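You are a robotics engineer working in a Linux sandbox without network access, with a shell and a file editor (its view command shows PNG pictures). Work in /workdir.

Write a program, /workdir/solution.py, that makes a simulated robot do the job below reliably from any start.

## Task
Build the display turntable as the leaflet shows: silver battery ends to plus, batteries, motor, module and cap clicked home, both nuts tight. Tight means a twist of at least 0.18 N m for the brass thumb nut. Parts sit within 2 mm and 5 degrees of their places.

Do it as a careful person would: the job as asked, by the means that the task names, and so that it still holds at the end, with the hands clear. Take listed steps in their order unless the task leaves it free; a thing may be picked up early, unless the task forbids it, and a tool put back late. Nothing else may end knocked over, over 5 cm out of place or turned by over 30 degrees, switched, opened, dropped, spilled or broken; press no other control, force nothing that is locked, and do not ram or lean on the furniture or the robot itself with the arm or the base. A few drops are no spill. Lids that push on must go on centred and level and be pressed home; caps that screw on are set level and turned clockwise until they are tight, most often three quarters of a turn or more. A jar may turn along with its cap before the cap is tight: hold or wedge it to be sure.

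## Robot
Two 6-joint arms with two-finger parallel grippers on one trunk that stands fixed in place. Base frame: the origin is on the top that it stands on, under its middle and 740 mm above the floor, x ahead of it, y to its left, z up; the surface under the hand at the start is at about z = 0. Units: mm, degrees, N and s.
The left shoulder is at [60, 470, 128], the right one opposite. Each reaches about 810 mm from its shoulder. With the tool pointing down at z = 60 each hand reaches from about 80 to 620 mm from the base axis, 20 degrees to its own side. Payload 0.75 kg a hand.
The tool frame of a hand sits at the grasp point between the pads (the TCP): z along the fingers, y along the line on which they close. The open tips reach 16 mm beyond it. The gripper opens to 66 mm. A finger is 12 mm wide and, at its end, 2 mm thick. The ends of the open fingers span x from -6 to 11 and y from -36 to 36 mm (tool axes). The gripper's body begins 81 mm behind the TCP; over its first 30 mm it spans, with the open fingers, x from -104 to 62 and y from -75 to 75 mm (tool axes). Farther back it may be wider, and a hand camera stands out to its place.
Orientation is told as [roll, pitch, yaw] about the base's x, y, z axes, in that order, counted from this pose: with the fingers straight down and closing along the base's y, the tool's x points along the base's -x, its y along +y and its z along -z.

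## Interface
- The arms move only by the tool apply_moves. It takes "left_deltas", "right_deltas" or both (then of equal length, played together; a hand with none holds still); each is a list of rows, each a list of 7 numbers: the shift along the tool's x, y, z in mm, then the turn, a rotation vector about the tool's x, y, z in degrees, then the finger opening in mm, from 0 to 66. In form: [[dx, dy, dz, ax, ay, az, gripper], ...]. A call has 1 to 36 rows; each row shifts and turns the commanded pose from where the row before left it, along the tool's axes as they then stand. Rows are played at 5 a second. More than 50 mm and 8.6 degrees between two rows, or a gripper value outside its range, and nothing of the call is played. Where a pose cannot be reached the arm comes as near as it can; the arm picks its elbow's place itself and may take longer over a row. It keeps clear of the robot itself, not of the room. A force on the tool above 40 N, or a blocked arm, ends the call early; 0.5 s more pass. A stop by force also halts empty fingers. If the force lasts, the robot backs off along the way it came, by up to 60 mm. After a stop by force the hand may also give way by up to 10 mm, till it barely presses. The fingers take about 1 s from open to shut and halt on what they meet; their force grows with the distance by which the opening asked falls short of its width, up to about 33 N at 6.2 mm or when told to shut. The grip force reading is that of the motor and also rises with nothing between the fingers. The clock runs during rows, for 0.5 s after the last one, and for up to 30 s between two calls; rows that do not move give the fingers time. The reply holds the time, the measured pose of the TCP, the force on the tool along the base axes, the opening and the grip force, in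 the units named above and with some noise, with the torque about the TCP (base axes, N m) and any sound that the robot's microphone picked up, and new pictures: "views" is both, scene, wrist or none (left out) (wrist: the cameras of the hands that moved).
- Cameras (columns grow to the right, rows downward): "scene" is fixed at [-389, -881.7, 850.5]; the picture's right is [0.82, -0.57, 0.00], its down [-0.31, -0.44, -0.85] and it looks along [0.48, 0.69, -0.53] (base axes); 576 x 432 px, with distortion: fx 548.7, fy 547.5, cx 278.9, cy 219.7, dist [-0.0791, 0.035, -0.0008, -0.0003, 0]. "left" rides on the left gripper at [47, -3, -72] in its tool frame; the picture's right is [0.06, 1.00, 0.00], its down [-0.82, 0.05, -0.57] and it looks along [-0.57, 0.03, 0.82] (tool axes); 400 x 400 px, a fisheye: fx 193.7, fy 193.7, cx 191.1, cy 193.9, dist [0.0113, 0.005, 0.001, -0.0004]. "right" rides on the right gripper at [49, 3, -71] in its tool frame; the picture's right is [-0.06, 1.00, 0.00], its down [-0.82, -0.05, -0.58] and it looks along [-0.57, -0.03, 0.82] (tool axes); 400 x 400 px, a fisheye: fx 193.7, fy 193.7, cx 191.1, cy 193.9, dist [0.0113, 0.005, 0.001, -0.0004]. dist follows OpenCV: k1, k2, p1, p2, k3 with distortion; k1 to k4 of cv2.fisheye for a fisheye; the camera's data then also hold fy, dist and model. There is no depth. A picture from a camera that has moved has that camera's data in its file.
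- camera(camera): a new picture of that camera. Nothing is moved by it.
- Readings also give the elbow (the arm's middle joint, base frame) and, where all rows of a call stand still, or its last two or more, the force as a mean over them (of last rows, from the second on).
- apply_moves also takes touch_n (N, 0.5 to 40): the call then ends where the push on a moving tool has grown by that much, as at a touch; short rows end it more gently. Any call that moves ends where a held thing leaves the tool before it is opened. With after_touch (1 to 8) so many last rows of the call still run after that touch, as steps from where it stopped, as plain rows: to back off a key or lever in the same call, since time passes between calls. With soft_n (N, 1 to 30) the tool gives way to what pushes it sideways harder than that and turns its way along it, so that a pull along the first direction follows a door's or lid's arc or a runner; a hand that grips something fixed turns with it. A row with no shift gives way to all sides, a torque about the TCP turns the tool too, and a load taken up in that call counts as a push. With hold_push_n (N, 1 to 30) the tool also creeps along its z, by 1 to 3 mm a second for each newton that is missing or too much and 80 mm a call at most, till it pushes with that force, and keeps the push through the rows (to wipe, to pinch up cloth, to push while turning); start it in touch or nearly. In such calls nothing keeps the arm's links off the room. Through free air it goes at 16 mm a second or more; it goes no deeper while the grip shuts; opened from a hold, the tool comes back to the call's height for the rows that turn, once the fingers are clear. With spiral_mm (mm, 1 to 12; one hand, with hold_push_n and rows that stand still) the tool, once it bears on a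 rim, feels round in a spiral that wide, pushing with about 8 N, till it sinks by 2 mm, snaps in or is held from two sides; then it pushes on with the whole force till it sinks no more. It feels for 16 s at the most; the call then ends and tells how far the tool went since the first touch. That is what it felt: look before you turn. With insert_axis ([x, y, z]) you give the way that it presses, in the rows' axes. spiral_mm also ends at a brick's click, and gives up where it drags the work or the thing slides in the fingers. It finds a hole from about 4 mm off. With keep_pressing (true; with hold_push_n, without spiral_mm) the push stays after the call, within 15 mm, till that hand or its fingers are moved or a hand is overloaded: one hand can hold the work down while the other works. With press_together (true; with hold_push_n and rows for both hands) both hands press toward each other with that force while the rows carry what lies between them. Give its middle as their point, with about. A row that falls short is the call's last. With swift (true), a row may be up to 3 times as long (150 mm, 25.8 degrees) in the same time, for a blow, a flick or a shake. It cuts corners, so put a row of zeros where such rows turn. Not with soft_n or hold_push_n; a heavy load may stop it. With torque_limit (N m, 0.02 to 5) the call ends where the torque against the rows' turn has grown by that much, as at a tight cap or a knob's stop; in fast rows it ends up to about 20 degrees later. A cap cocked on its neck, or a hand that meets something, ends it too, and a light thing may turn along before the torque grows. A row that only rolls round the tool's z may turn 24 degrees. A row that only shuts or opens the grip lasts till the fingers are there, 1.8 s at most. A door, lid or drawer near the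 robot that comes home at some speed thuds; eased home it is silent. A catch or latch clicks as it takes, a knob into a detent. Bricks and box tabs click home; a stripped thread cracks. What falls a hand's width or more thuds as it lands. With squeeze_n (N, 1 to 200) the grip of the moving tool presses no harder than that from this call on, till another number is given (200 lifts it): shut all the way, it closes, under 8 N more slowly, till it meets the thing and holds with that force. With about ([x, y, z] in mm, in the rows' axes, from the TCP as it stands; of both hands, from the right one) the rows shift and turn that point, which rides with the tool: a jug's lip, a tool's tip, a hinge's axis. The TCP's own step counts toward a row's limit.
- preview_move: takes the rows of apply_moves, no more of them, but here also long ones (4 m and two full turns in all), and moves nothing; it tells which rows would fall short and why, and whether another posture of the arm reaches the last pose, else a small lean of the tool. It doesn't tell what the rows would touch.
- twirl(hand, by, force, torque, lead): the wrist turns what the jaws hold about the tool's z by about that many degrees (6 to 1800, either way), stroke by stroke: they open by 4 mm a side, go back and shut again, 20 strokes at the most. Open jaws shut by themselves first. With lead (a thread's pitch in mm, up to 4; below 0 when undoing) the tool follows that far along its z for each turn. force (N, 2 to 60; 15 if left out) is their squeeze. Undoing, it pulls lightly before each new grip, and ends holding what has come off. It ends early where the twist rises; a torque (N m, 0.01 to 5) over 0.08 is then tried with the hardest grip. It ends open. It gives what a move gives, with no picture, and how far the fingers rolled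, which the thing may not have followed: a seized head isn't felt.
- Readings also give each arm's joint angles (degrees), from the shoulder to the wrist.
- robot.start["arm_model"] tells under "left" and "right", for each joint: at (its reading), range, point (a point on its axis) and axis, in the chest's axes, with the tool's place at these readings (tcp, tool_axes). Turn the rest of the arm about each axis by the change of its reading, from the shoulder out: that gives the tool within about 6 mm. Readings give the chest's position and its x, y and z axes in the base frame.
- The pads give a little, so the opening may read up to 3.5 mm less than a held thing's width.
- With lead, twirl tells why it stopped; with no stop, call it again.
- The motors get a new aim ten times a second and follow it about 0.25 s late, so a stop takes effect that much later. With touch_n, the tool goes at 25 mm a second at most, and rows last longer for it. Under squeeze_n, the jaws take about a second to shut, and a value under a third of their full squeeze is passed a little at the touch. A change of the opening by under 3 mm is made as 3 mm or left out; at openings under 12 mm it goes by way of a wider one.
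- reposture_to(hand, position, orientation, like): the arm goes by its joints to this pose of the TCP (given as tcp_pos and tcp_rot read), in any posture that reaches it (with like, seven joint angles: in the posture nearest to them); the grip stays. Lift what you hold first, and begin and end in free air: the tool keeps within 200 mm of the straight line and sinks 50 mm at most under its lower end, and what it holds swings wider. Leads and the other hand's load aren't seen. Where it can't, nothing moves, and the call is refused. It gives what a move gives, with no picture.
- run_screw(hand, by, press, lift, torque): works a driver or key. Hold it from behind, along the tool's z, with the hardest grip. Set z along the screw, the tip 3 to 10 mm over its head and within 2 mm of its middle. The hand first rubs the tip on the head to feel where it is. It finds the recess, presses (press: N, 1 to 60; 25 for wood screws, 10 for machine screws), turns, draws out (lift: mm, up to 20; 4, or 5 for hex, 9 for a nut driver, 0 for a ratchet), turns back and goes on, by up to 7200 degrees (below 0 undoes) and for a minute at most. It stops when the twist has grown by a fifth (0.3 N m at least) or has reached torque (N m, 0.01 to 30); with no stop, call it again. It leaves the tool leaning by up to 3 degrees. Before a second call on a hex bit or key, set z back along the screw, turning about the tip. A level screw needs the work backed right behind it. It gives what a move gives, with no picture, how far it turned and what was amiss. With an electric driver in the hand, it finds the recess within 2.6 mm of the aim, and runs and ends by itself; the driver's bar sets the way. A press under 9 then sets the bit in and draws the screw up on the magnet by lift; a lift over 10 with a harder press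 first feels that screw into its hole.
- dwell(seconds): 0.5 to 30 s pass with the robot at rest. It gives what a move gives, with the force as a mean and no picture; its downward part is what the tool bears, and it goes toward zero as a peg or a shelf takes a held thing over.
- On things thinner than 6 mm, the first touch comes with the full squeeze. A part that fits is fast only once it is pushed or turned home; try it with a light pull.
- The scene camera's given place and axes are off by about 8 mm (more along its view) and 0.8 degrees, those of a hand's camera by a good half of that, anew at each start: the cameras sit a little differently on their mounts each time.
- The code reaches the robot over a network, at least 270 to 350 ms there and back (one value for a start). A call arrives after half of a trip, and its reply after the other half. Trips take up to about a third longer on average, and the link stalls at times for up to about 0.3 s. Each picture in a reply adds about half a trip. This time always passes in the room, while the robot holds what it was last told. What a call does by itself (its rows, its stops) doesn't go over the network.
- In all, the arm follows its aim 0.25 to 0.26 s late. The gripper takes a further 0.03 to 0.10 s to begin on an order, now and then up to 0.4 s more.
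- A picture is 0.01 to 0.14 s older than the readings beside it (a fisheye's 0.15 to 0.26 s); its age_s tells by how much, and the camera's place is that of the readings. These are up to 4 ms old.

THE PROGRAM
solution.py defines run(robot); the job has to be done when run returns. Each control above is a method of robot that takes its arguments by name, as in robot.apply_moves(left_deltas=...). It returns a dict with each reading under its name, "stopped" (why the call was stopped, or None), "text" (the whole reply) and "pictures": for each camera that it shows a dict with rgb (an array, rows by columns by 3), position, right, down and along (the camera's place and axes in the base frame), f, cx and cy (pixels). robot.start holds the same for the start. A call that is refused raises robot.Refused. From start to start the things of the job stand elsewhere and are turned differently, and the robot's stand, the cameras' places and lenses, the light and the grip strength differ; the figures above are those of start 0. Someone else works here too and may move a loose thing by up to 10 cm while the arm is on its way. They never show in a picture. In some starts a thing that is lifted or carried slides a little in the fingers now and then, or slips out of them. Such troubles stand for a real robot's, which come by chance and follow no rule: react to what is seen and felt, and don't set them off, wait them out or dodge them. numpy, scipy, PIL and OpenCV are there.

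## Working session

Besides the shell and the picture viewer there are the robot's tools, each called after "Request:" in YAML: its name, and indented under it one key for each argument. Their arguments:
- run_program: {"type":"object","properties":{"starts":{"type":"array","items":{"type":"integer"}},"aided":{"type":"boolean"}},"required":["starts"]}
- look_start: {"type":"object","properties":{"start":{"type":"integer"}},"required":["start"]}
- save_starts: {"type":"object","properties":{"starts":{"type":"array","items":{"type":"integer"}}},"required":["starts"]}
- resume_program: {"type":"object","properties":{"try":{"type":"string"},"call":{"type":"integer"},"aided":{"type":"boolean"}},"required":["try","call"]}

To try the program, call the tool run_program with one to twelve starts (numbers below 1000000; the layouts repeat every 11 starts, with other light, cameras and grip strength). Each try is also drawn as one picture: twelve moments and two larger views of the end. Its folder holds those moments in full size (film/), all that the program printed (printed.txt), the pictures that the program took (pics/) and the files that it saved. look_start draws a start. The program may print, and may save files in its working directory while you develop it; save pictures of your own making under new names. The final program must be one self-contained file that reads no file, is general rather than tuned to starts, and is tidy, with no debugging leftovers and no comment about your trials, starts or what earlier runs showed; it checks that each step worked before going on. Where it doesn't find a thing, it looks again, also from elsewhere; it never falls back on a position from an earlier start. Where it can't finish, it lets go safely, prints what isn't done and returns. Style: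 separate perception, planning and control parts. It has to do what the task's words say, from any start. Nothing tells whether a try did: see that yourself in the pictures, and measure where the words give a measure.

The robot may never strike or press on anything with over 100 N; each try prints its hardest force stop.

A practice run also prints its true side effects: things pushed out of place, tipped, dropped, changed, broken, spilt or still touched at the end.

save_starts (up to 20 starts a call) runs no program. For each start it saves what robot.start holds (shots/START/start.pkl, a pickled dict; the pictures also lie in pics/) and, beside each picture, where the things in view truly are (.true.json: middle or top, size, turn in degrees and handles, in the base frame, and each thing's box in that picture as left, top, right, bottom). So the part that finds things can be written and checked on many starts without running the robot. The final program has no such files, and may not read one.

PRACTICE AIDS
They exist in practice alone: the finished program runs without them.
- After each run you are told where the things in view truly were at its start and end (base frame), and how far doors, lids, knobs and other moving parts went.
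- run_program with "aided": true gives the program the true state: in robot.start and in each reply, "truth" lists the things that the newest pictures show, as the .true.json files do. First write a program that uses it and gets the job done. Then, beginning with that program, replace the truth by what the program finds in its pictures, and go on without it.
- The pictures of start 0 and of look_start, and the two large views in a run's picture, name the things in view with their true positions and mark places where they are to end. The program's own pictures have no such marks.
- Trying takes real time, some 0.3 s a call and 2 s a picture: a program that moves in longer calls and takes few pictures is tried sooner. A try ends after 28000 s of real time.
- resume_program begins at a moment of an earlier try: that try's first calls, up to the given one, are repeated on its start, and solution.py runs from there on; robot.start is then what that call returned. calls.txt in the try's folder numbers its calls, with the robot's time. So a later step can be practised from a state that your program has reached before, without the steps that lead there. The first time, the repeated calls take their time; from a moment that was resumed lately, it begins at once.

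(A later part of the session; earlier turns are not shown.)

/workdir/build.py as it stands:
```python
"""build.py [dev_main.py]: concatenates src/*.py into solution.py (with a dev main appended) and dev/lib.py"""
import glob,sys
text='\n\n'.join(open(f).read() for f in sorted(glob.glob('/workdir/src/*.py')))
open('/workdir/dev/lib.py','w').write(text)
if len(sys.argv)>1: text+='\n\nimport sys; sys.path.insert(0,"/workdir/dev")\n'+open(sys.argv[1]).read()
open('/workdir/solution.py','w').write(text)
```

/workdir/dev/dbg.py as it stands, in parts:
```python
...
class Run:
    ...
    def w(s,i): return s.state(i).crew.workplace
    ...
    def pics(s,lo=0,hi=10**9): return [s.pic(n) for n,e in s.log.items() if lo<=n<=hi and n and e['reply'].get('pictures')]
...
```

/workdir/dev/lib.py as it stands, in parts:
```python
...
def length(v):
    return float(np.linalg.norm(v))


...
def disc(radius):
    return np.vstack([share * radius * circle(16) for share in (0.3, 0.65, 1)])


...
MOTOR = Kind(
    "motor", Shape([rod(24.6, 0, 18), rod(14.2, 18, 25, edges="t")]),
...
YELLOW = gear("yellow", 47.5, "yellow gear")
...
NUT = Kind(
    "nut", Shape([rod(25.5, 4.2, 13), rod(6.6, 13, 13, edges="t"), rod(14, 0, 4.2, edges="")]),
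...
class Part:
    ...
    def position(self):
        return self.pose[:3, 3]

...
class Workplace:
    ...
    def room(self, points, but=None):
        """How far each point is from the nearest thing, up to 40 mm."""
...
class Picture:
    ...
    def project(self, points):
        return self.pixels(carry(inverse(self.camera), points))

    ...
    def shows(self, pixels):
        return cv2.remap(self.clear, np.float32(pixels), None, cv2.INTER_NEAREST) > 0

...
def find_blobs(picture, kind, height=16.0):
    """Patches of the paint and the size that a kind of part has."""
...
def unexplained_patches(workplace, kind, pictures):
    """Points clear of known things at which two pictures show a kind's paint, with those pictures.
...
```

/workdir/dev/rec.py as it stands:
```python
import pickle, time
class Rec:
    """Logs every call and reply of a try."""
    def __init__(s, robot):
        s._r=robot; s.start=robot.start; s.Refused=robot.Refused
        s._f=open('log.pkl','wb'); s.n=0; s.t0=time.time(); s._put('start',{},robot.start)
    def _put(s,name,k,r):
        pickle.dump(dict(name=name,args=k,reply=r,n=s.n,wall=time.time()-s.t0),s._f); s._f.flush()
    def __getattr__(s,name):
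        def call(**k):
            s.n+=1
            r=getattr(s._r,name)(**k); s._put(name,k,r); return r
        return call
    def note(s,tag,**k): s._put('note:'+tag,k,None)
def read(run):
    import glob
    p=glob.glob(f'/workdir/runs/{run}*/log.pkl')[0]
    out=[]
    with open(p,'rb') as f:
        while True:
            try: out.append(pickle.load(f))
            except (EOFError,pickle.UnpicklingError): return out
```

View /workdir/pics/a.png

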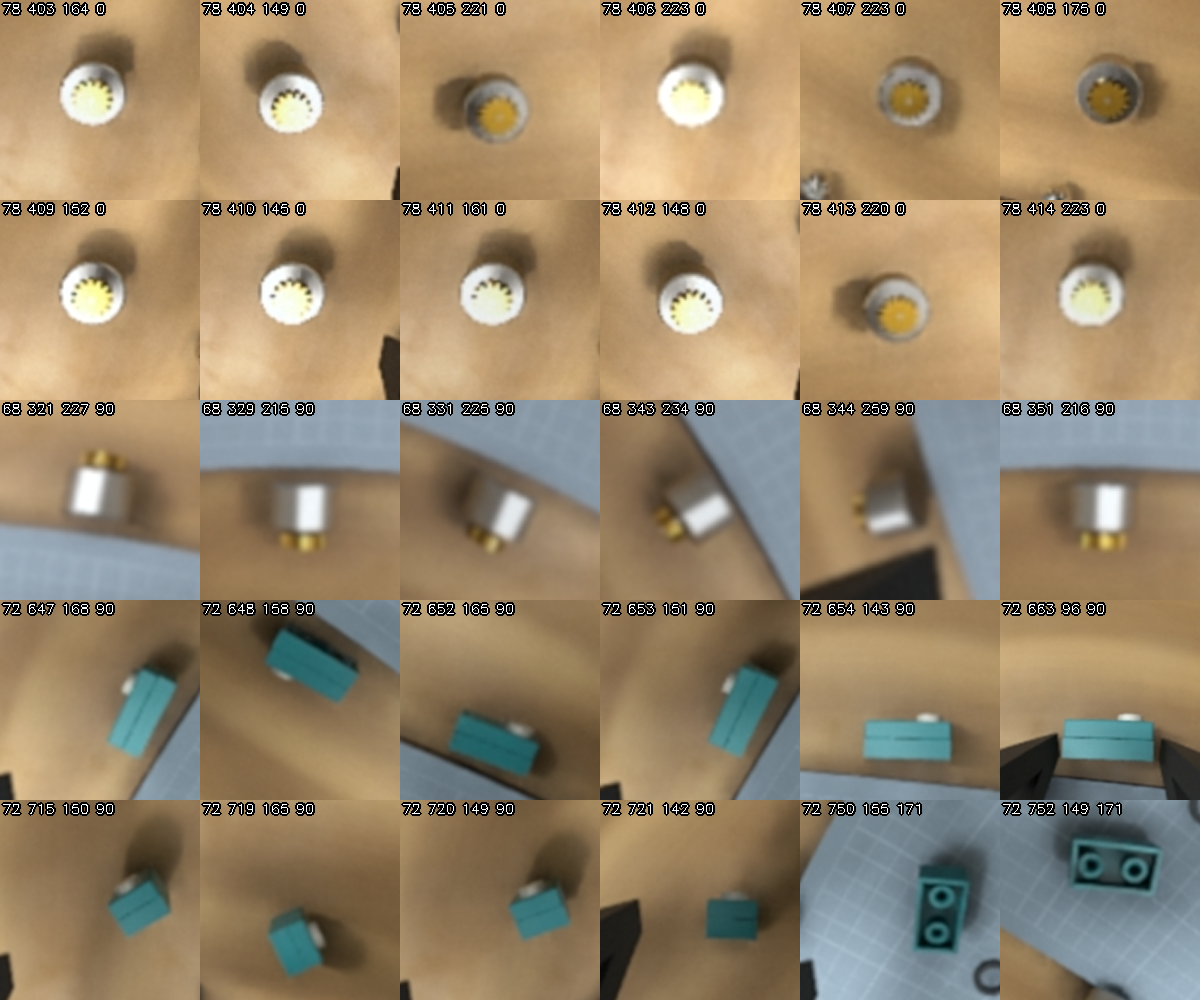

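```bash
cd /workdir; python3 build.py dev/m_full.py; cd dev; cat > t212.py <<'EOF'
from dbg import *
import lib; lib.log=lambda *a:print(*a)
R=Run('041_start68',315,460); w=R.w(3); ps=R.pics(316,460)
t=[t for p in ps for t in p.truth if 'motor' in t['name']][0]; c=np.array(t['centre'],float)+(-7,-2,0); print(t)
print([(p.kind.name,p.position.round()) for p in w.loose if p.kind in (NUT,MOTOR,YELLOW)])
for p in ps:
    if length(p.eye-c)<300 and p.shows(p.project(c+disc(12))[None]).all():
        b=[b for b in find_blobs(p,MOTOR) if length(b.point-c)<25]
        print(p.n,round(length(p.eye-c)),[(x.point.round(),round(x.strength,2)) for x in b])
for lo,hi in ((321,341),(342,365),(366,390)):
    q=[p for p in ps if lo<=p.n<=hi]
    print([(x.round(),round(w.room(x[None])[0])) for x,_ in unexplained_patches(w,MOTOR,q)])
EOF
python3 t212.py
```

```text
{'name': 'round motor', 'centre': [194.0, 205.0, 13.0], 'size': [26.0, 26.0, 24.0], 'yaw': -90.0, 'tilt': 90, 'foot_top_z': [-5.0, 31.0]}
[('yellow gear', array([ 210., -133.,   10.])), ('nut', array([ 202., -211.,    8.])), ('nut', array([205.,  74.,   6.])), ('motor', array([227.,  49.,   7.]))]
318 261 []
321 227 []
329 215 []
331 227 []
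343 234 [(array([178., 207.,  16.]), 0.29)]
344 263 []
351 216 []
353 227 []
373 224 []
375 280 []
384 215 [(array([178., 204.,  16.]), 0.26)]
386 227 []
402 225 [(array([179., 206.,  16.]), 0.28)]
421 267 []
424 226 []
432 216 []
434 227 []
446 234 [(array([178., 207.,  16.]), 0.28)]
447 263 []
454 215 [(array([178., 205.,  16.]), 0.31)]
456 227 []
[]
[(array([200.,  68.,   2.]), 1), (array([ 198., -211.,    2.]), 0), (array([197.,  85.,  22.]), 2)]
[(array([ 195., -205.,    5.]), 0), (array([198.,  75.,   0.]), 3)]
```

```bash
cd /workdir && wc -l src/*.py
```

```text
    26 src/00_head.py
     8 src/05_log.py
   322 src/10_geometry.py
    98 src/15_chain.py
   190 src/20_kit.py
   109 src/25_workplace.py
   332 src/30_perception.py
   342 src/35_finding.py
   308 src/40_planning.py
   257 src/50_control.py
   236 src/60_crew.py
   390 src/70_builder.py
  2618 total
```

```bash
cd /workdir && cat src/00_head.py src/05_log.py src/20_kit.py
```

```text
"""Builds the display turntable.

The file has five parts: geometry, the kit and its workplace, perception, planning and control.
"""

import copy
import itertools
from contextlib import suppress
from dataclasses import dataclass
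from functools import cached_property, lru_cache

import cv2
import numpy as np
from scipy.spatial.transform import Rotation


class Trouble(Exception):
    """A step did not work out."""


class Misfit(Trouble):
    """A part and its seat do not meet; the chassis may not be where it was."""


class Stopped(Trouble):
    """The robot ended a move early."""
_LOG = []


def log(*words):
    np.set_printoptions(precision=2, suppress=True, linewidth=200)
    if not _LOG:
        _LOG.append(open("out.txt", "w"))
    print(*(f"{w:.2f}" if isinstance(w, float) else w for w in words), file=_LOG[0], flush=True)
# =====================================================================================
# The kit: its parts, their places as the leaflet shows them, and the workplace
# =====================================================================================

BOARD_TOP = 10.0
BOARD_SIZE = np.array([300.0, 800.0])
DECK = 19.0
POST_TOP = 68.0
STUD_TOP = 83.0
STUDS = [(-58.0, 78.0), (58.0, -78.0)]
HOLDERS = [(18.0, 61.1), (-20.0, 61.1)]
SOCKET = (54.0, 19.8)
MOTOR_RING = (-36.2, -10.0)
SHAFTS = {"white": (-28.45, -40.05, 39.0), "yellow": (-1.0, -54.55, 44.0),
          "blue": (18.0, -30.0, 49.0), "red": (0.0, 0.0, 54.0)}
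PIN_LENGTH = 16.0


def chassis_shape():
    paint = DECK + 0.15
    solids = [box((150.3, 190.4), 13, 18.2, edges="tsbo"),
              box((22.6, 36.3), paint, paint, SOCKET, "t"),
              box((18.6, 32.3), paint, paint, SOCKET, "t"),
              rod(8.9, paint, paint, (SOCKET[0], SOCKET[1] - 8.1), "t"),
              rod(32, DECK, DECK + 8.3, MOTOR_RING, "")]
    for x, y in HOLDERS:
        solids += [box((8.7, 8.7), paint, paint, (x, 26.6), "t"),
                   box((12.8, 52), DECK, 22.6, (x, y), "")]
        solids += [box((14.6, 3), DECK, 35, (x, y + end), "tso") for end in (27.8, -27.8)]
        solids += [box((21, 6.3), DECK, 30.2, (x, y + end), "") for end in (18, -18)]
    for x, y, top in SHAFTS.values():
        solids += [rod(8.8, DECK, top, (x, y)), rod(4, top, top + PIN_LENGTH, (x, y), "")]
    for x, y in itertools.product((58, -58), (78, -78)):
        solids.append(rod(11.75, DECK, POST_TOP, (x, y), "ts"))
    solids += [rod(6, POST_TOP, STUD_TOP, at, "") for at in STUDS]
    return Shape(solids, spacing=2.5, swell=0.001)


CHASSIS = chassis_shape()

PLATE_TOP = POST_TOP + 4
SEATS = 51.3 * circle(12)[[3, 7, 11], :2]
PLATE_HOLES = [(78.0, 58.0), (-78.0, -58.0)]


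def plate_shape():
    solids = [box((190, 150), 0, 3, edges="tbo", clear=True), rod(40, 3, 14.5, edges="tb"),
              rod(16, 14.5, 14.5, edges="t")]
    solids += [rod(19.6, 3, 6, at, "t") for at in SEATS] + [rod(14, 6, 6, at, "t") for at in SEATS]
    return Shape(solids, spacing=2.5)


def ring(radius, height):
    return radius * circle(8) + height * Z


@dataclass(frozen=True, eq=False)
class Kind:
    """A kind of part. Its frame stands at the middle of its underside."""
    name: str
    shape: Shape
    spots: dict           # points of it by their paint; it is searched for by the first paint
    patch: float          # radius of the patch of that paint
    width: float          # between the jaws
    tips: float           # height of the fingertips when it is gripped
    guide: float          # height over its seat at which it meets what it goes on
    overhang: float = 0   # how much higher than that the shaft stands which it goes over
    length: float = 0     # along x, if it is long and so has only four sides to be gripped by
    symmetry: int = 24    # in so many turns it fits its seat
    crown: tuple = None   # where it is pressed, if it has to click home
    marks: Shape = None   # what shows more sharply between the jaws than its outline
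    post: Shape = None    # what it goes on, in its seat's frame, if that has to be sighted by itself

    @property
    def paint(self):
        return next(iter(self.spots))

    @property
    def patch_middle(self):
        return np.mean(self.spots[self.paint], 0)

    @property
    def clicks(self):
        return self.crown is not None

    @property
    def is_round(self):
        return self.symmetry > 1

    @property
    def grip_turns(self):
        return 4 if self.length else 24

    @property
    def radius(self):
        return np.linalg.norm(self.shape.skin[:, :2], axis=1).max()

    @property
    def is_large(self):
        return self.radius > 50

    @property
    def viewing_distance(self):
        return 120 if self.is_large else 70

    @property
    def height(self):
        return self.shape.skin[:, 2].max()

    def tolerates(self, error):
        """Whether it counts as seated if pictures show it off its seat by that six-vector."""
        across, along, angle = {"ball": (5, 5, 180), "nut": (3.5, 10, 15)}.get(self.name, (2.5, 3, 6))
        turned = tilt_of(nudge(error)) if self.is_round else length(error[3:])
        return abs(error[:2]).max() < across and abs(error[2]) < along and turned < angle

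    def tipped(self, tilt, yaw):
        """Its pose on the ground with its middle over the origin, its side at that yaw tipped toward x."""
        frame = pitch(tilt) @ spin(-yaw) @ shift(0, 0, -self.height / 2)
        return moved(frame, -carry(frame, self.shape.skin)[:, 2].min() * Z)

    def face(self, closing):
        """The normal of the faces on which jaws bear that close along about that direction of its frame."""
        return unit(closing * (abs(closing) == abs(closing).max() if self.length else X + Y))

    def span(self, grip):
        """Its width between the jaws of a hand at that pose in its frame."""
        return self.length if self.length and abs(grip[0, 1]) > 0.7 else self.width


def gear(paint, diameter, name):
    bore = rod(4.2, 14, 14, edges="t")
    shape = Shape([rod(diameter, 0, 3.8, edges="tbo"), rod(13, 3.8, 14, edges="t"), bore], grain=1.0)
    return Kind(name, shape, {paint: ring(16, 3.8)}, 24, 13, 5.5, PIN_LENGTH,
                marks=Shape([rod(13, 3.8, 14, edges=""), bore], spacing=0.6))


RED_SHAFT = [rod(13.6, 3.6, 31), rod(11, 31, 48.7, edges=""), rod(5, 48.7, 58, edges="ts")]
SQUARE_SHAFT = Shape([box((8.8, 8.8), 31, 48.7, edges="ts"), RED_SHAFT[-1]])
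STUD = Shape([rod(11.75, POST_TOP - PLATE_TOP, POST_TOP - PLATE_TOP, edges="t"),
              rod(6, 0, STUD_TOP - PLATE_TOP, edges="ts")], spacing=0.6)
SQUARE_HOLE = Shape([rod(34.3, 5, 16.5, edges=""), box((10.1, 10.1), 16.5, 16.5, edges="t")], spacing=0.6)

BATTERY = Kind(
    "battery", LaidShape(Shape([rod(14, -24.3, 8.8), rod(14, 8.8, 24.4, edges="ts")]), 7),
    {"green": [(-18, 0, 7), (-8, 0, 7), (2, 0, 7)], "pale": [(15, 0, 7), (19, 0, 7)]},
    10, 14, 3.6, 8, length=49.5, symmetry=1, crown=(0, 0, 14))
MODULE = Kind(
    "module", Shape([box((31.7, 17.7), 0, 14.6), rod(9.9, 14.6, 17.5, (8, 0), "t")]),
    {"teal": [(x, y, 12) for x in (-10, -3) for y in (-4, 4)], "pale": [(8, 0, 17.5)]},
    13, 18, 4.5, 7, length=32, symmetry=1, crown=(-7, 0, 14.6))
MOTOR = Kind(
    "motor", Shape([rod(24.6, 0, 18), rod(14.2, 18, 25, edges="t")]),
    {"yellow": ring(3.5, 25), "steel": ring(10.5, 18)}, 7, 25, 12, 9, crown=(0, 0, 25))
WHITE = gear("pale", 47.8, "white gear")
YELLOW = gear("yellow", 47.5, "yellow gear")
BLUE = gear("blue", 49.35, "blue gear")
RED = Kind(
    "red gear", Shape([rod(56.6, 0, 3.6, edges="tbo"), *RED_SHAFT], grain=0.5),
    {"red": ring(19, 3.6)}, 28, 14, 15, PIN_LENGTH, marks=Shape(RED_SHAFT, spacing=0.6))
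PLATE = Kind(
    "top plate", plate_shape(), {"black": ring(14, 14.5)}, 20, 40, 4.5, 15,
    overhang=29, symmetry=1)
NUT = Kind(
    "nut", Shape([rod(25.5, 4.2, 13), rod(14, 0, 4.2, edges="sb"),
                  rod(6.6, 13, 13, edges="t"), rod(6.6, 0, 0, edges="b")]),
    {"yellow": ring(10, 13)}, 13, 26, 4.0, STUD_TOP - PLATE_TOP, post=STUD)
BALL = Kind(
    "ball", Shape([Solid("ball", 0, 0, 1.75, 12.25, (10.5, 10.5), "")]),
    {"pale": ring(2, 7)}, 5.5, 14, 3.8, 4)
PLATTER = Kind(
    "platter", Shape([rod(139.7, 0, 5, edges="tbo"), rod(131.8, 5, 5, edges="t"),
                      rod(119.6, 5, 5, edges="t"), rod(34.3, 5, 16.5, edges="t"),
                      SQUARE_HOLE.solids[1]], spacing=2.0),
    {"black": ring(42, 5), "pale": ring(63, 5)}, 60, 34, 6.5, 18, overhang=9, symmetry=4)
CAP = Kind("cap", Shape([rod(21, 0, 13.5)]), {"pale": ring(5, 13.5)}, 11, 22, 4.0, 10,
           crown=(0, 0, 13.5))

PLATE_SEAT = shift(0, 0, PLATE_TOP - 3) @ spin(-90)
LEAFLET = [
    *((BATTERY, shift(x, y, 23.2) @ spin(-90)) for x, y in HOLDERS),
    (MODULE, shift(*SOCKET, DECK) @ spin(-90)),
    (MOTOR, shift(*MOTOR_RING, DECK)),
    *((kind, shift(x, y, top + 1))
      for kind, (x, y, top) in zip((WHITE, YELLOW, BLUE, RED), SHAFTS.values())),
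    (PLATE, PLATE_SEAT),
    *((NUT, shift(x, y, PLATE_TOP)) for x, y in STUDS),
    *((BALL, PLATE_SEAT @ shift(x, y, 3)) for x, y in SEATS),
    (PLATTER, shift(0, 0, PLATE_TOP + 14)),
    (CAP, shift(0, 0, PLATE_TOP + 30.5)),
]
```

```bash
cd /workdir && cat src/30_perception.py
```

```text
# =====================================================================================
# Perception
# =====================================================================================

# Hues as log(red / green) + i log(blue / green), counted from the mat's; with the least
# share of its full hue at which a paint is taken for itself.
GREY, WOOD = 0.09 - 0.09j, 0.29 - 0.42j
HUES = {"green": (-0.43 - 0.44j, 0.25), "teal": (-0.7 - 0.04j, 0.22), "blue": (-0.29 + 0.44j, 0.3),
        "red": (1.0 - 0.18j, 0.3), "yellow": (0.3 - 1.1j, 0.55)}


def camera_pose(shot):
    axes = np.array([shot["right"], shot["down"], shot["along"]], float).T
    return pose(Rotation.from_matrix(axes).as_matrix(), shot["position"])


class Picture:
    """A picture of a hand's fisheye camera, with where the hand was."""

    def __init__(self, shot, joints, opening, calibration):
        self.rgb = np.asarray(shot["rgb"])
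        self.focal = np.array([shot["f"], shot.get("fy", shot["f"])])
        self.middle = np.array([shot["cx"], shot["cy"]])
        self.bend = np.r_[np.asarray(shot["dist"], float)[3::-1], 1.0]
        self.joints, self.fingers, self._slopes = joints, Fingers(opening), {}
        self.calibration = calibration
        self.locate(calibration)

    def locate(self, calibration):
        self.hand = calibration.hand(self.joints)
        self.camera = self.hand @ calibration.mount
        self.eye = self.camera[:3, 3]

    def from_hand(self):
        """The same picture in the hand's own frame."""
        view = copy.copy(self)
        view.hand, view.camera = np.eye(4), inverse(self.hand) @ self.camera
        view.eye = view.camera[:3, 3]
        return view

    def pixels(self, points):
        """Pixels of points that are given in the camera's frame."""
        radius = np.hypot(points[..., 0], points[..., 1])
        angle = np.arctan2(radius, points[..., 2])
        scale = angle * np.polyval(self.bend, angle ** 2) / np.maximum(radius, 1e-9)
        return self.middle + self.focal * points[..., :2] * scale[..., None]

    def project(self, points):
        return self.pixels(carry(inverse(self.camera), points))

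    def rays(self, pixels):
        flat = (np.asarray(pixels, float) - self.middle) / self.focal
        bent = angle = np.linalg.norm(flat, axis=-1, keepdims=True)
        for _ in range(5):
            angle = bent / np.polyval(self.bend, angle ** 2)
        rays = np.concatenate([unit(flat) * np.sin(angle), np.cos(angle)], -1)
        return rays @ self.camera[:3, :3].T

    def at_height(self, pixels, height):
        rays = self.rays(pixels)
        return self.eye + rays * (height - self.eye[2]) / np.minimum(rays[..., 2:], -1e-3)

    def in_frame(self, pixels):
        size = np.array(self.rgb.shape[1::-1])
        inside = ((pixels > 3) & (pixels < size - 4)).all(-1) & (pixels[..., 1] < 0.85 * size[1])
        return inside & (np.linalg.norm(pixels - self.middle, axis=-1) < 200)

    @cached_property
    def clear(self):
        """One where the picture shows the scene, and not the fingers or the lens's rim."""
        grid = np.stack(np.meshgrid(np.arange(1, 400, 4), np.arange(1, 400, 4)), -1) + 0.5
        far = self.eye + 500 * self.rays(grid.reshape(-1, 2))
        back = inverse(self.hand)
        hidden = self.fingers.hides(carry(back, self.eye), carry(back, far), 4.0)
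        clear = self.in_frame(grid) & ~hidden.reshape(grid.shape[:2])
        return cv2.resize(np.uint8(clear), self.rgb.shape[1::-1], interpolation=cv2.INTER_NEAREST)

    def plan(self, centre, size, height, scale):
        """A grid on a level plane, with rows along x, and its pixels."""
        axes = [centre[k] + (np.arange(int(size[k] / scale)) + 0.5) * scale - size[k] / 2
                for k in range(2)]
        points = np.stack([*np.meshgrid(*axes, indexing="ij"),
                           np.full((len(axes[0]), len(axes[1])), float(height))], -1)
        return points, np.float32(self.project(points))

    def paint(self, name, pixels):
        """How much these pixels, given in rows, look like a paint: from 0 to 1."""
        if name == "steel":  # it mirrors its surroundings, none of which is brass
            return 1 - self.paint("yellow", pixels)
        rgb = cv2.remap(self.rgb, np.float32(pixels), None, cv2.INTER_LINEAR).astype(np.float32)
        tone = np.log(rgb + 4) - np.float32(self.calibration.mat_tone)
        hue = (tone[..., 0] - tone[..., 1]) + 1j * (tone[..., 2] - tone[..., 1])
        if name in HUES:
            full, least = HUES[name]
            share = (hue - GREY) / (full - GREY) * (1 + 0.5 * ramp(np.median(rgb, -1), 215, 245))
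            unclipped = ramp(rgb.min(-1), 228, 205)
            return ramp(share.real, least, least + 0.15) * ramp(abs(np.angle(share)), 0.52, 0.32) * unclipped
        share = hue / WOOD
        grey = ramp(share.real, 0.07, 0.18) * ramp(share.real, 0.8, 0.5) * ramp(abs(share.imag), 0.3, 0.18)
        if name == "black":
            return grey * ramp(tone.mean(-1), 0.0, -0.3) * ramp(share.imag, -0.03, 0.05)
        return np.maximum(grey * ramp(tone.mean(-1), -1.0, -0.65), ramp(rgb.min(-1), 215, 240))

    def grey(self, points):
        return cv2.remap(self.rgb, np.float32(self.project(points))[None], None, cv2.INTER_LINEAR).mean(-1)

    def shows(self, pixels):
        return cv2.remap(self.clear, np.float32(pixels), None, cv2.INTER_NEAREST) > 0

    def slopes(self, blur):
        """Gradients of the linear light, and the gain that turns them into grey levels."""
        if blur not in self._slopes:
            light = cv2.GaussianBlur((self.rgb.astype(np.float32) / 255) ** 2.2, (0, 0), blur)
            level = cv2.GaussianBlur(light, (0, 0), 1.0).mean(2) + 0.005
            self._slopes[blur] = (cv2.Scharr(light, -1, 1, 0) / 32, cv2.Scharr(light, -1, 0, 1) / 32,
                                  255 / 2.2 * level ** (1 / 2.2 - 1) * np.hypot(1, blur - 0.5))
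        return self._slopes[blur]

    def edges_near(self, pixels, normals, reach, blur):
        """For each pixel, how far along its normal an edge lies, and how sure that is."""
        steps = np.arange(-int(5 * max(reach, 1)), int(5 * max(reach, 1)) + 1) * 0.5
        line = np.float32(pixels[:, None] + steps[:, None] * normals[:, None])
        dx, dy, gain = (cv2.remap(layer, line, None, cv2.INTER_CUBIC) for layer in self.slopes(blur))
        nx, ny = np.float32(normals[:, None, :1]), np.float32(normals[:, None, 1:])
        across = np.linalg.norm(dx * nx + dy * ny, axis=2)
        along = np.linalg.norm(dy * nx - dx * ny, axis=2)
        before, here, after = across[:, :-2], across[:, 1:-1], across[:, 2:]
        peak = (here > before) & (here >= after)
        place = steps[1:-1] + peak * 0.25 * (before - after) / np.minimum(
            before - 2 * here + after, -1e-9)
        strength = np.maximum(((across - 1.5 * along) * gain)[:, 1:-1] - 2, 0)
        weight = peak * strength / (strength + 6) * np.exp(-0.5 * (place / reach) ** 2)
        total = weight.sum(1)
        return (weight * place).sum(1) / (total + 1e-9), total / (total + 0.2)


@dataclass
class Fit:
    """A shape's pose as found in pictures."""
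    pose: np.ndarray
    score: float
    information: np.ndarray
    points: int


def visible_contour(shape, frame, picture, hiders):
    """The edge points of a shape at that pose which the picture can show."""
    contour = shape.contour(carry(inverse(frame), picture.eye))
    points = carry(frame, contour[0])
    seen = picture.in_frame(picture.project(points))
    if not isinstance(shape, Fingers):
        for hider, place in [(picture.fingers, picture.hand), *hiders]:
            back = inverse(place)
            seen[seen] = ~hider.hides(carry(back, picture.eye), carry(back, points[seen]), 1.2)
    return [column[seen] for column in contour]


def edge_equations(contour, frame, picture, reach, grain=0.0):
    """Offsets of the picture's edges from the contour, their weights and their Jacobian.

    Its columns are the pose's six-vector, and a swelling of the outline by light and shade.
    """
    points, tangents, outward = contour[:3]
    to_camera = inverse(picture.camera) @ frame
    local = carry(to_camera, points)
    pixels = picture.pixels(local)
    slopes = np.stack([picture.pixels(local + 0.1 * axis) - pixels
                       for axis in to_camera[:3, :3].T], -1) * 10
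    along = unit(np.einsum("nij,nj->ni", slopes, tangents))
    normals = np.c_[-along[:, 1], along[:, 0]]
    blur = max(0.5, round(2 * grain * picture.focal[0] / length(local.mean(0))) / 2)
    offsets, weights = picture.edges_near(pixels, normals, reach, blur)
    pull = np.einsum("ni,nij->nj", normals, slopes)
    swell = np.linalg.norm(pull, axis=1) * np.sign((pull * outward).sum(1))
    return offsets, weights, np.c_[pull, np.cross(points, pull) * RAD, swell]


def fit_shape(shape, guess, pictures, spread, reaches=(3, 2, 1.4, 1, 0.8), hiders=(), start=None,
              pivot=None):
    """Moves a shape from a guess onto the edges in the pictures.

    `spread` is how far the guess may be off, along and about its own axes or those of a pivot.
    """
    frame = guess if start is None else start
    offset = np.eye(4) if pivot is None else inverse(pivot) @ guess
    to_pivot = np.kron(np.eye(2), offset[:3, :3])
    to_pivot[:3, 3:] = np.cross(offset[:3, 3], offset[:3, :3].T).T * RAD
    prior = to_pivot.T / np.square(spread, dtype=float) @ to_pivot
    information, found = np.zeros((6, 6)), np.zeros(0)
    for reach in reaches:
        contours = [(visible_contour(shape, frame, p, hiders), p) for p in pictures]
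        contours = [(contour, p) for contour, p in contours if len(contour[0]) > 5]
        if not contours:
            return Fit(frame, 0.0, np.zeros((6, 6)), 0)
        for _ in range(2):
            offsets, found, jacobian = map(np.concatenate, zip(
                *(edge_equations(contour, frame, p, reach, shape.grain) for contour, p in contours)))
            weighted = jacobian.T * found / max(reach, 1) ** 2
            normal = weighted @ jacobian
            weighted = weighted[:6] - np.outer(normal[6, :6], weighted[6]) / (normal[6, 6] + shape.swell ** -2)
            information = weighted @ jacobian[:, :6]
            back = np.kron(np.eye(2), frame[:3, :3].T @ guess[:3, :3])
            step = np.linalg.solve(information + back @ prior @ back.T,
                                   weighted @ offsets - back @ prior @ gap(guess, frame))
            frame = frame @ nudge(step)
    return Fit(frame, float(found.mean()), information, len(found))


def chassis_guesses(picture):
    """Rough poses of the chassis: a dark deck in a pale surround, with a teal socket."""
    scale = 2.5
    points, pixels = picture.plan((350, 20), (560, 760), DECK, scale)
    rgb, clear = cv2.remap(picture.rgb, pixels, None, cv2.INTER_LINEAR), picture.shows(pixels)
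    if clear.sum() < 2000:
        return []
    tone = np.log(rgb.astype(np.float32) + 8)
    bright = tone.mean(2)
    dark = np.clip((np.percentile(bright[clear], 70) - 0.22 - bright) / 0.15, -1, 1) * clear
    teal = tone[..., 1] - tone[..., 0]
    teal = cv2.GaussianBlur(np.clip((teal - cv2.medianBlur(np.uint8(np.clip(
        teal * 100 + 128, 0, 255)), 15) / np.float32(100) + 1.28) / 0.15, 0, 1) * clear, (0, 0), 3)
    grid = np.stack(np.meshgrid(*[(np.arange(121) - 60) * scale] * 2, indexing="ij"), -1)
    guesses = []
    for yaw in range(0, 360, 8):
        local = grid @ turn(Z * yaw)[:2, :2]
        beyond = (abs(local) - (75, 95)).max(-1)
        deck = np.float32((beyond < 0) & (beyond > -35)) - ((beyond > 0) & (beyond < 25))
        socket = np.float32((abs(local - (53, 19.5)) < (12, 18)).all(-1))
        score = (cv2.filter2D(np.float32(dark), -1, deck / abs(deck).sum())
                 + 2 * cv2.filter2D(np.float32(teal), -1, socket / socket.sum()))
        best = np.unravel_index(score.argmax(), score.shape)
        guesses.append((score[best], shift(*points[best][:2], 0) @ spin(yaw)))
    return [guess for _, guess in sorted(guesses, key=lambda item: -item[0])[:4]]


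def search_chassis(picture, guesses):
    """The best fit of the chassis from rough guesses, or None."""
    fits = []
    for guess in guesses:
        for step in ((0, 0), (8, 0), (-8, 0), (0, 8), (0, -8)):
            fits.append(fit_shape(CHASSIS, guess @ shift(*step, 0), [picture], (30, 30, 10, 4, 4, 8),
                                  (7, 5, 4, 3, 2, 1.4, 1, 0.8)))
            if fits[-1].score > 0.62 and fits[-1].points > 250:
                return fits[-1]
    best = max(fits, key=lambda fit: fit.score * (fit.points > 250), default=None)
    return best if best and best.score > 0.5 and best.points > 250 else None


def commonest_tone(tones):
    hues = tones - tones.mean(1, keepdims=True)
    usual = np.median(hues, 0)
    for spread in (0.1, 0.05, 0.03, 0.03):
        weights = np.exp(-0.5 * np.square((hues - usual) / spread).sum(1)) + 1e-12
        usual = weights @ hues / weights.sum()
    return weights @ tones / weights.sum()


class Calibration:
    """What an arm's readings are off by, learnt from pictures of the chassis and the fingers.

    The unknowns are the six joints' zeros, the camera's seat, and the chassis's x, y and yaw.
    """

    SPREAD = np.array([0.01, 1.0, 1.0, 3, 3, 3, 4, 4, 4, 0.4, 0.4, 0.4, 1e3, 1e3, 1e2])

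    def __init__(self, chain, mount):
        self.chain, self.given_mount = chain, mount
        self.chassis_views, self.finger_views, self.mat_samples = [], [], []
        self.mat_tone = None
        self.adopt(np.zeros(15))

    def adopt(self, values):
        self.values = values
        self.zeros = values[:6]
        self.mount = self.given_mount @ nudge(values[6:12])
        self.chassis = shift(values[12], values[13], 0) @ spin(values[14])

    def hand(self, joints):
        return self.chain.forward(joints + self.zeros)

    @staticmethod
    def _whitener(fit, noise):
        """Weights for a fit's six-vector, given noise that the picture knows nothing of."""
        cover = np.linalg.inv(fit.information + 1e-6 * np.eye(6)) + np.diag(np.square(noise))
        return np.linalg.cholesky(np.linalg.inv(cover)).T

    def add_chassis(self, picture, fit):
        if not self.chassis_views:
            self.adopt(np.r_[self.values[:12], fit.pose[:2, 3], heading(fit.pose[:3, 0])])
        self.chassis_views.append((picture.joints, inverse(picture.camera) @ fit.pose,
                                   self._whitener(fit, [0.2] * 3 + [0.06] * 3)))
        grid = itertools.product(np.linspace(-140, 140, 29), np.linspace(-300, 300, 61), [BOARD_TOP])
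        around = [point for point in grid if abs(point[0]) > 90 or abs(point[1]) > 110]
        pixels = np.float32(picture.project(carry(fit.pose, around))[None])
        colours = cv2.remap(picture.rgb, pixels, None, cv2.INTER_LINEAR)[picture.shows(pixels)]
        self.mat_samples.append(np.log(colours + 4.0))
        self.mat_tone = commonest_tone(np.vstack(self.mat_samples))

    def add_fingers(self, picture, fit):
        self.finger_views.append((inverse(picture.camera) @ fit.pose,
                                  self._whitener(fit, [0.3] * 3 + [0.3] * 3)))

    def solve(self):
        def residuals(values):
            self.adopt(values)
            parts = [values / self.SPREAD]
            for joints, seen, weights in self.chassis_views:
                parts.append(weights @ gap(self.hand(joints) @ self.mount @ seen, self.chassis))
            for seen, weights in self.finger_views:
                parts.append(weights @ gap(self.mount @ seen, np.eye(4)))
            return np.concatenate(parts)

        values = self.values
        for round_ in range(4):
            errors = residuals(values)
            slopes = np.stack([residuals(values + 1e-3 * way) - errors
                               for way in np.eye(len(values))], 1) / 1e-3
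            weights = np.ones(len(errors))
            for _ in range(4 if round_ else 1):
                step = -np.linalg.solve(slopes.T * weights @ slopes, slopes.T * weights @ errors)
                weights[len(values):] = 1 / (1 + ((errors + slopes @ step)[len(values):] / 3) ** 2)
            values = values + step
        self.adopt(values)


def find_fingers(picture):
    """Where the fingers truly are before the camera, or None."""
    starts = [picture.hand @ shift(x, y, 0) for x in (0, 4, -4) for y in (0, 4, -4)]
    fits = [fit_shape(picture.fingers, picture.hand, [picture], (5, 5, 5, 0.5, 0.5, 0.5),
                      (6, 4, 3, 2, 1.4, 1), start=start) for start in starts]
    best = max(fits, key=lambda fit: fit.score)
    return best if best.score > 0.5 else None
```

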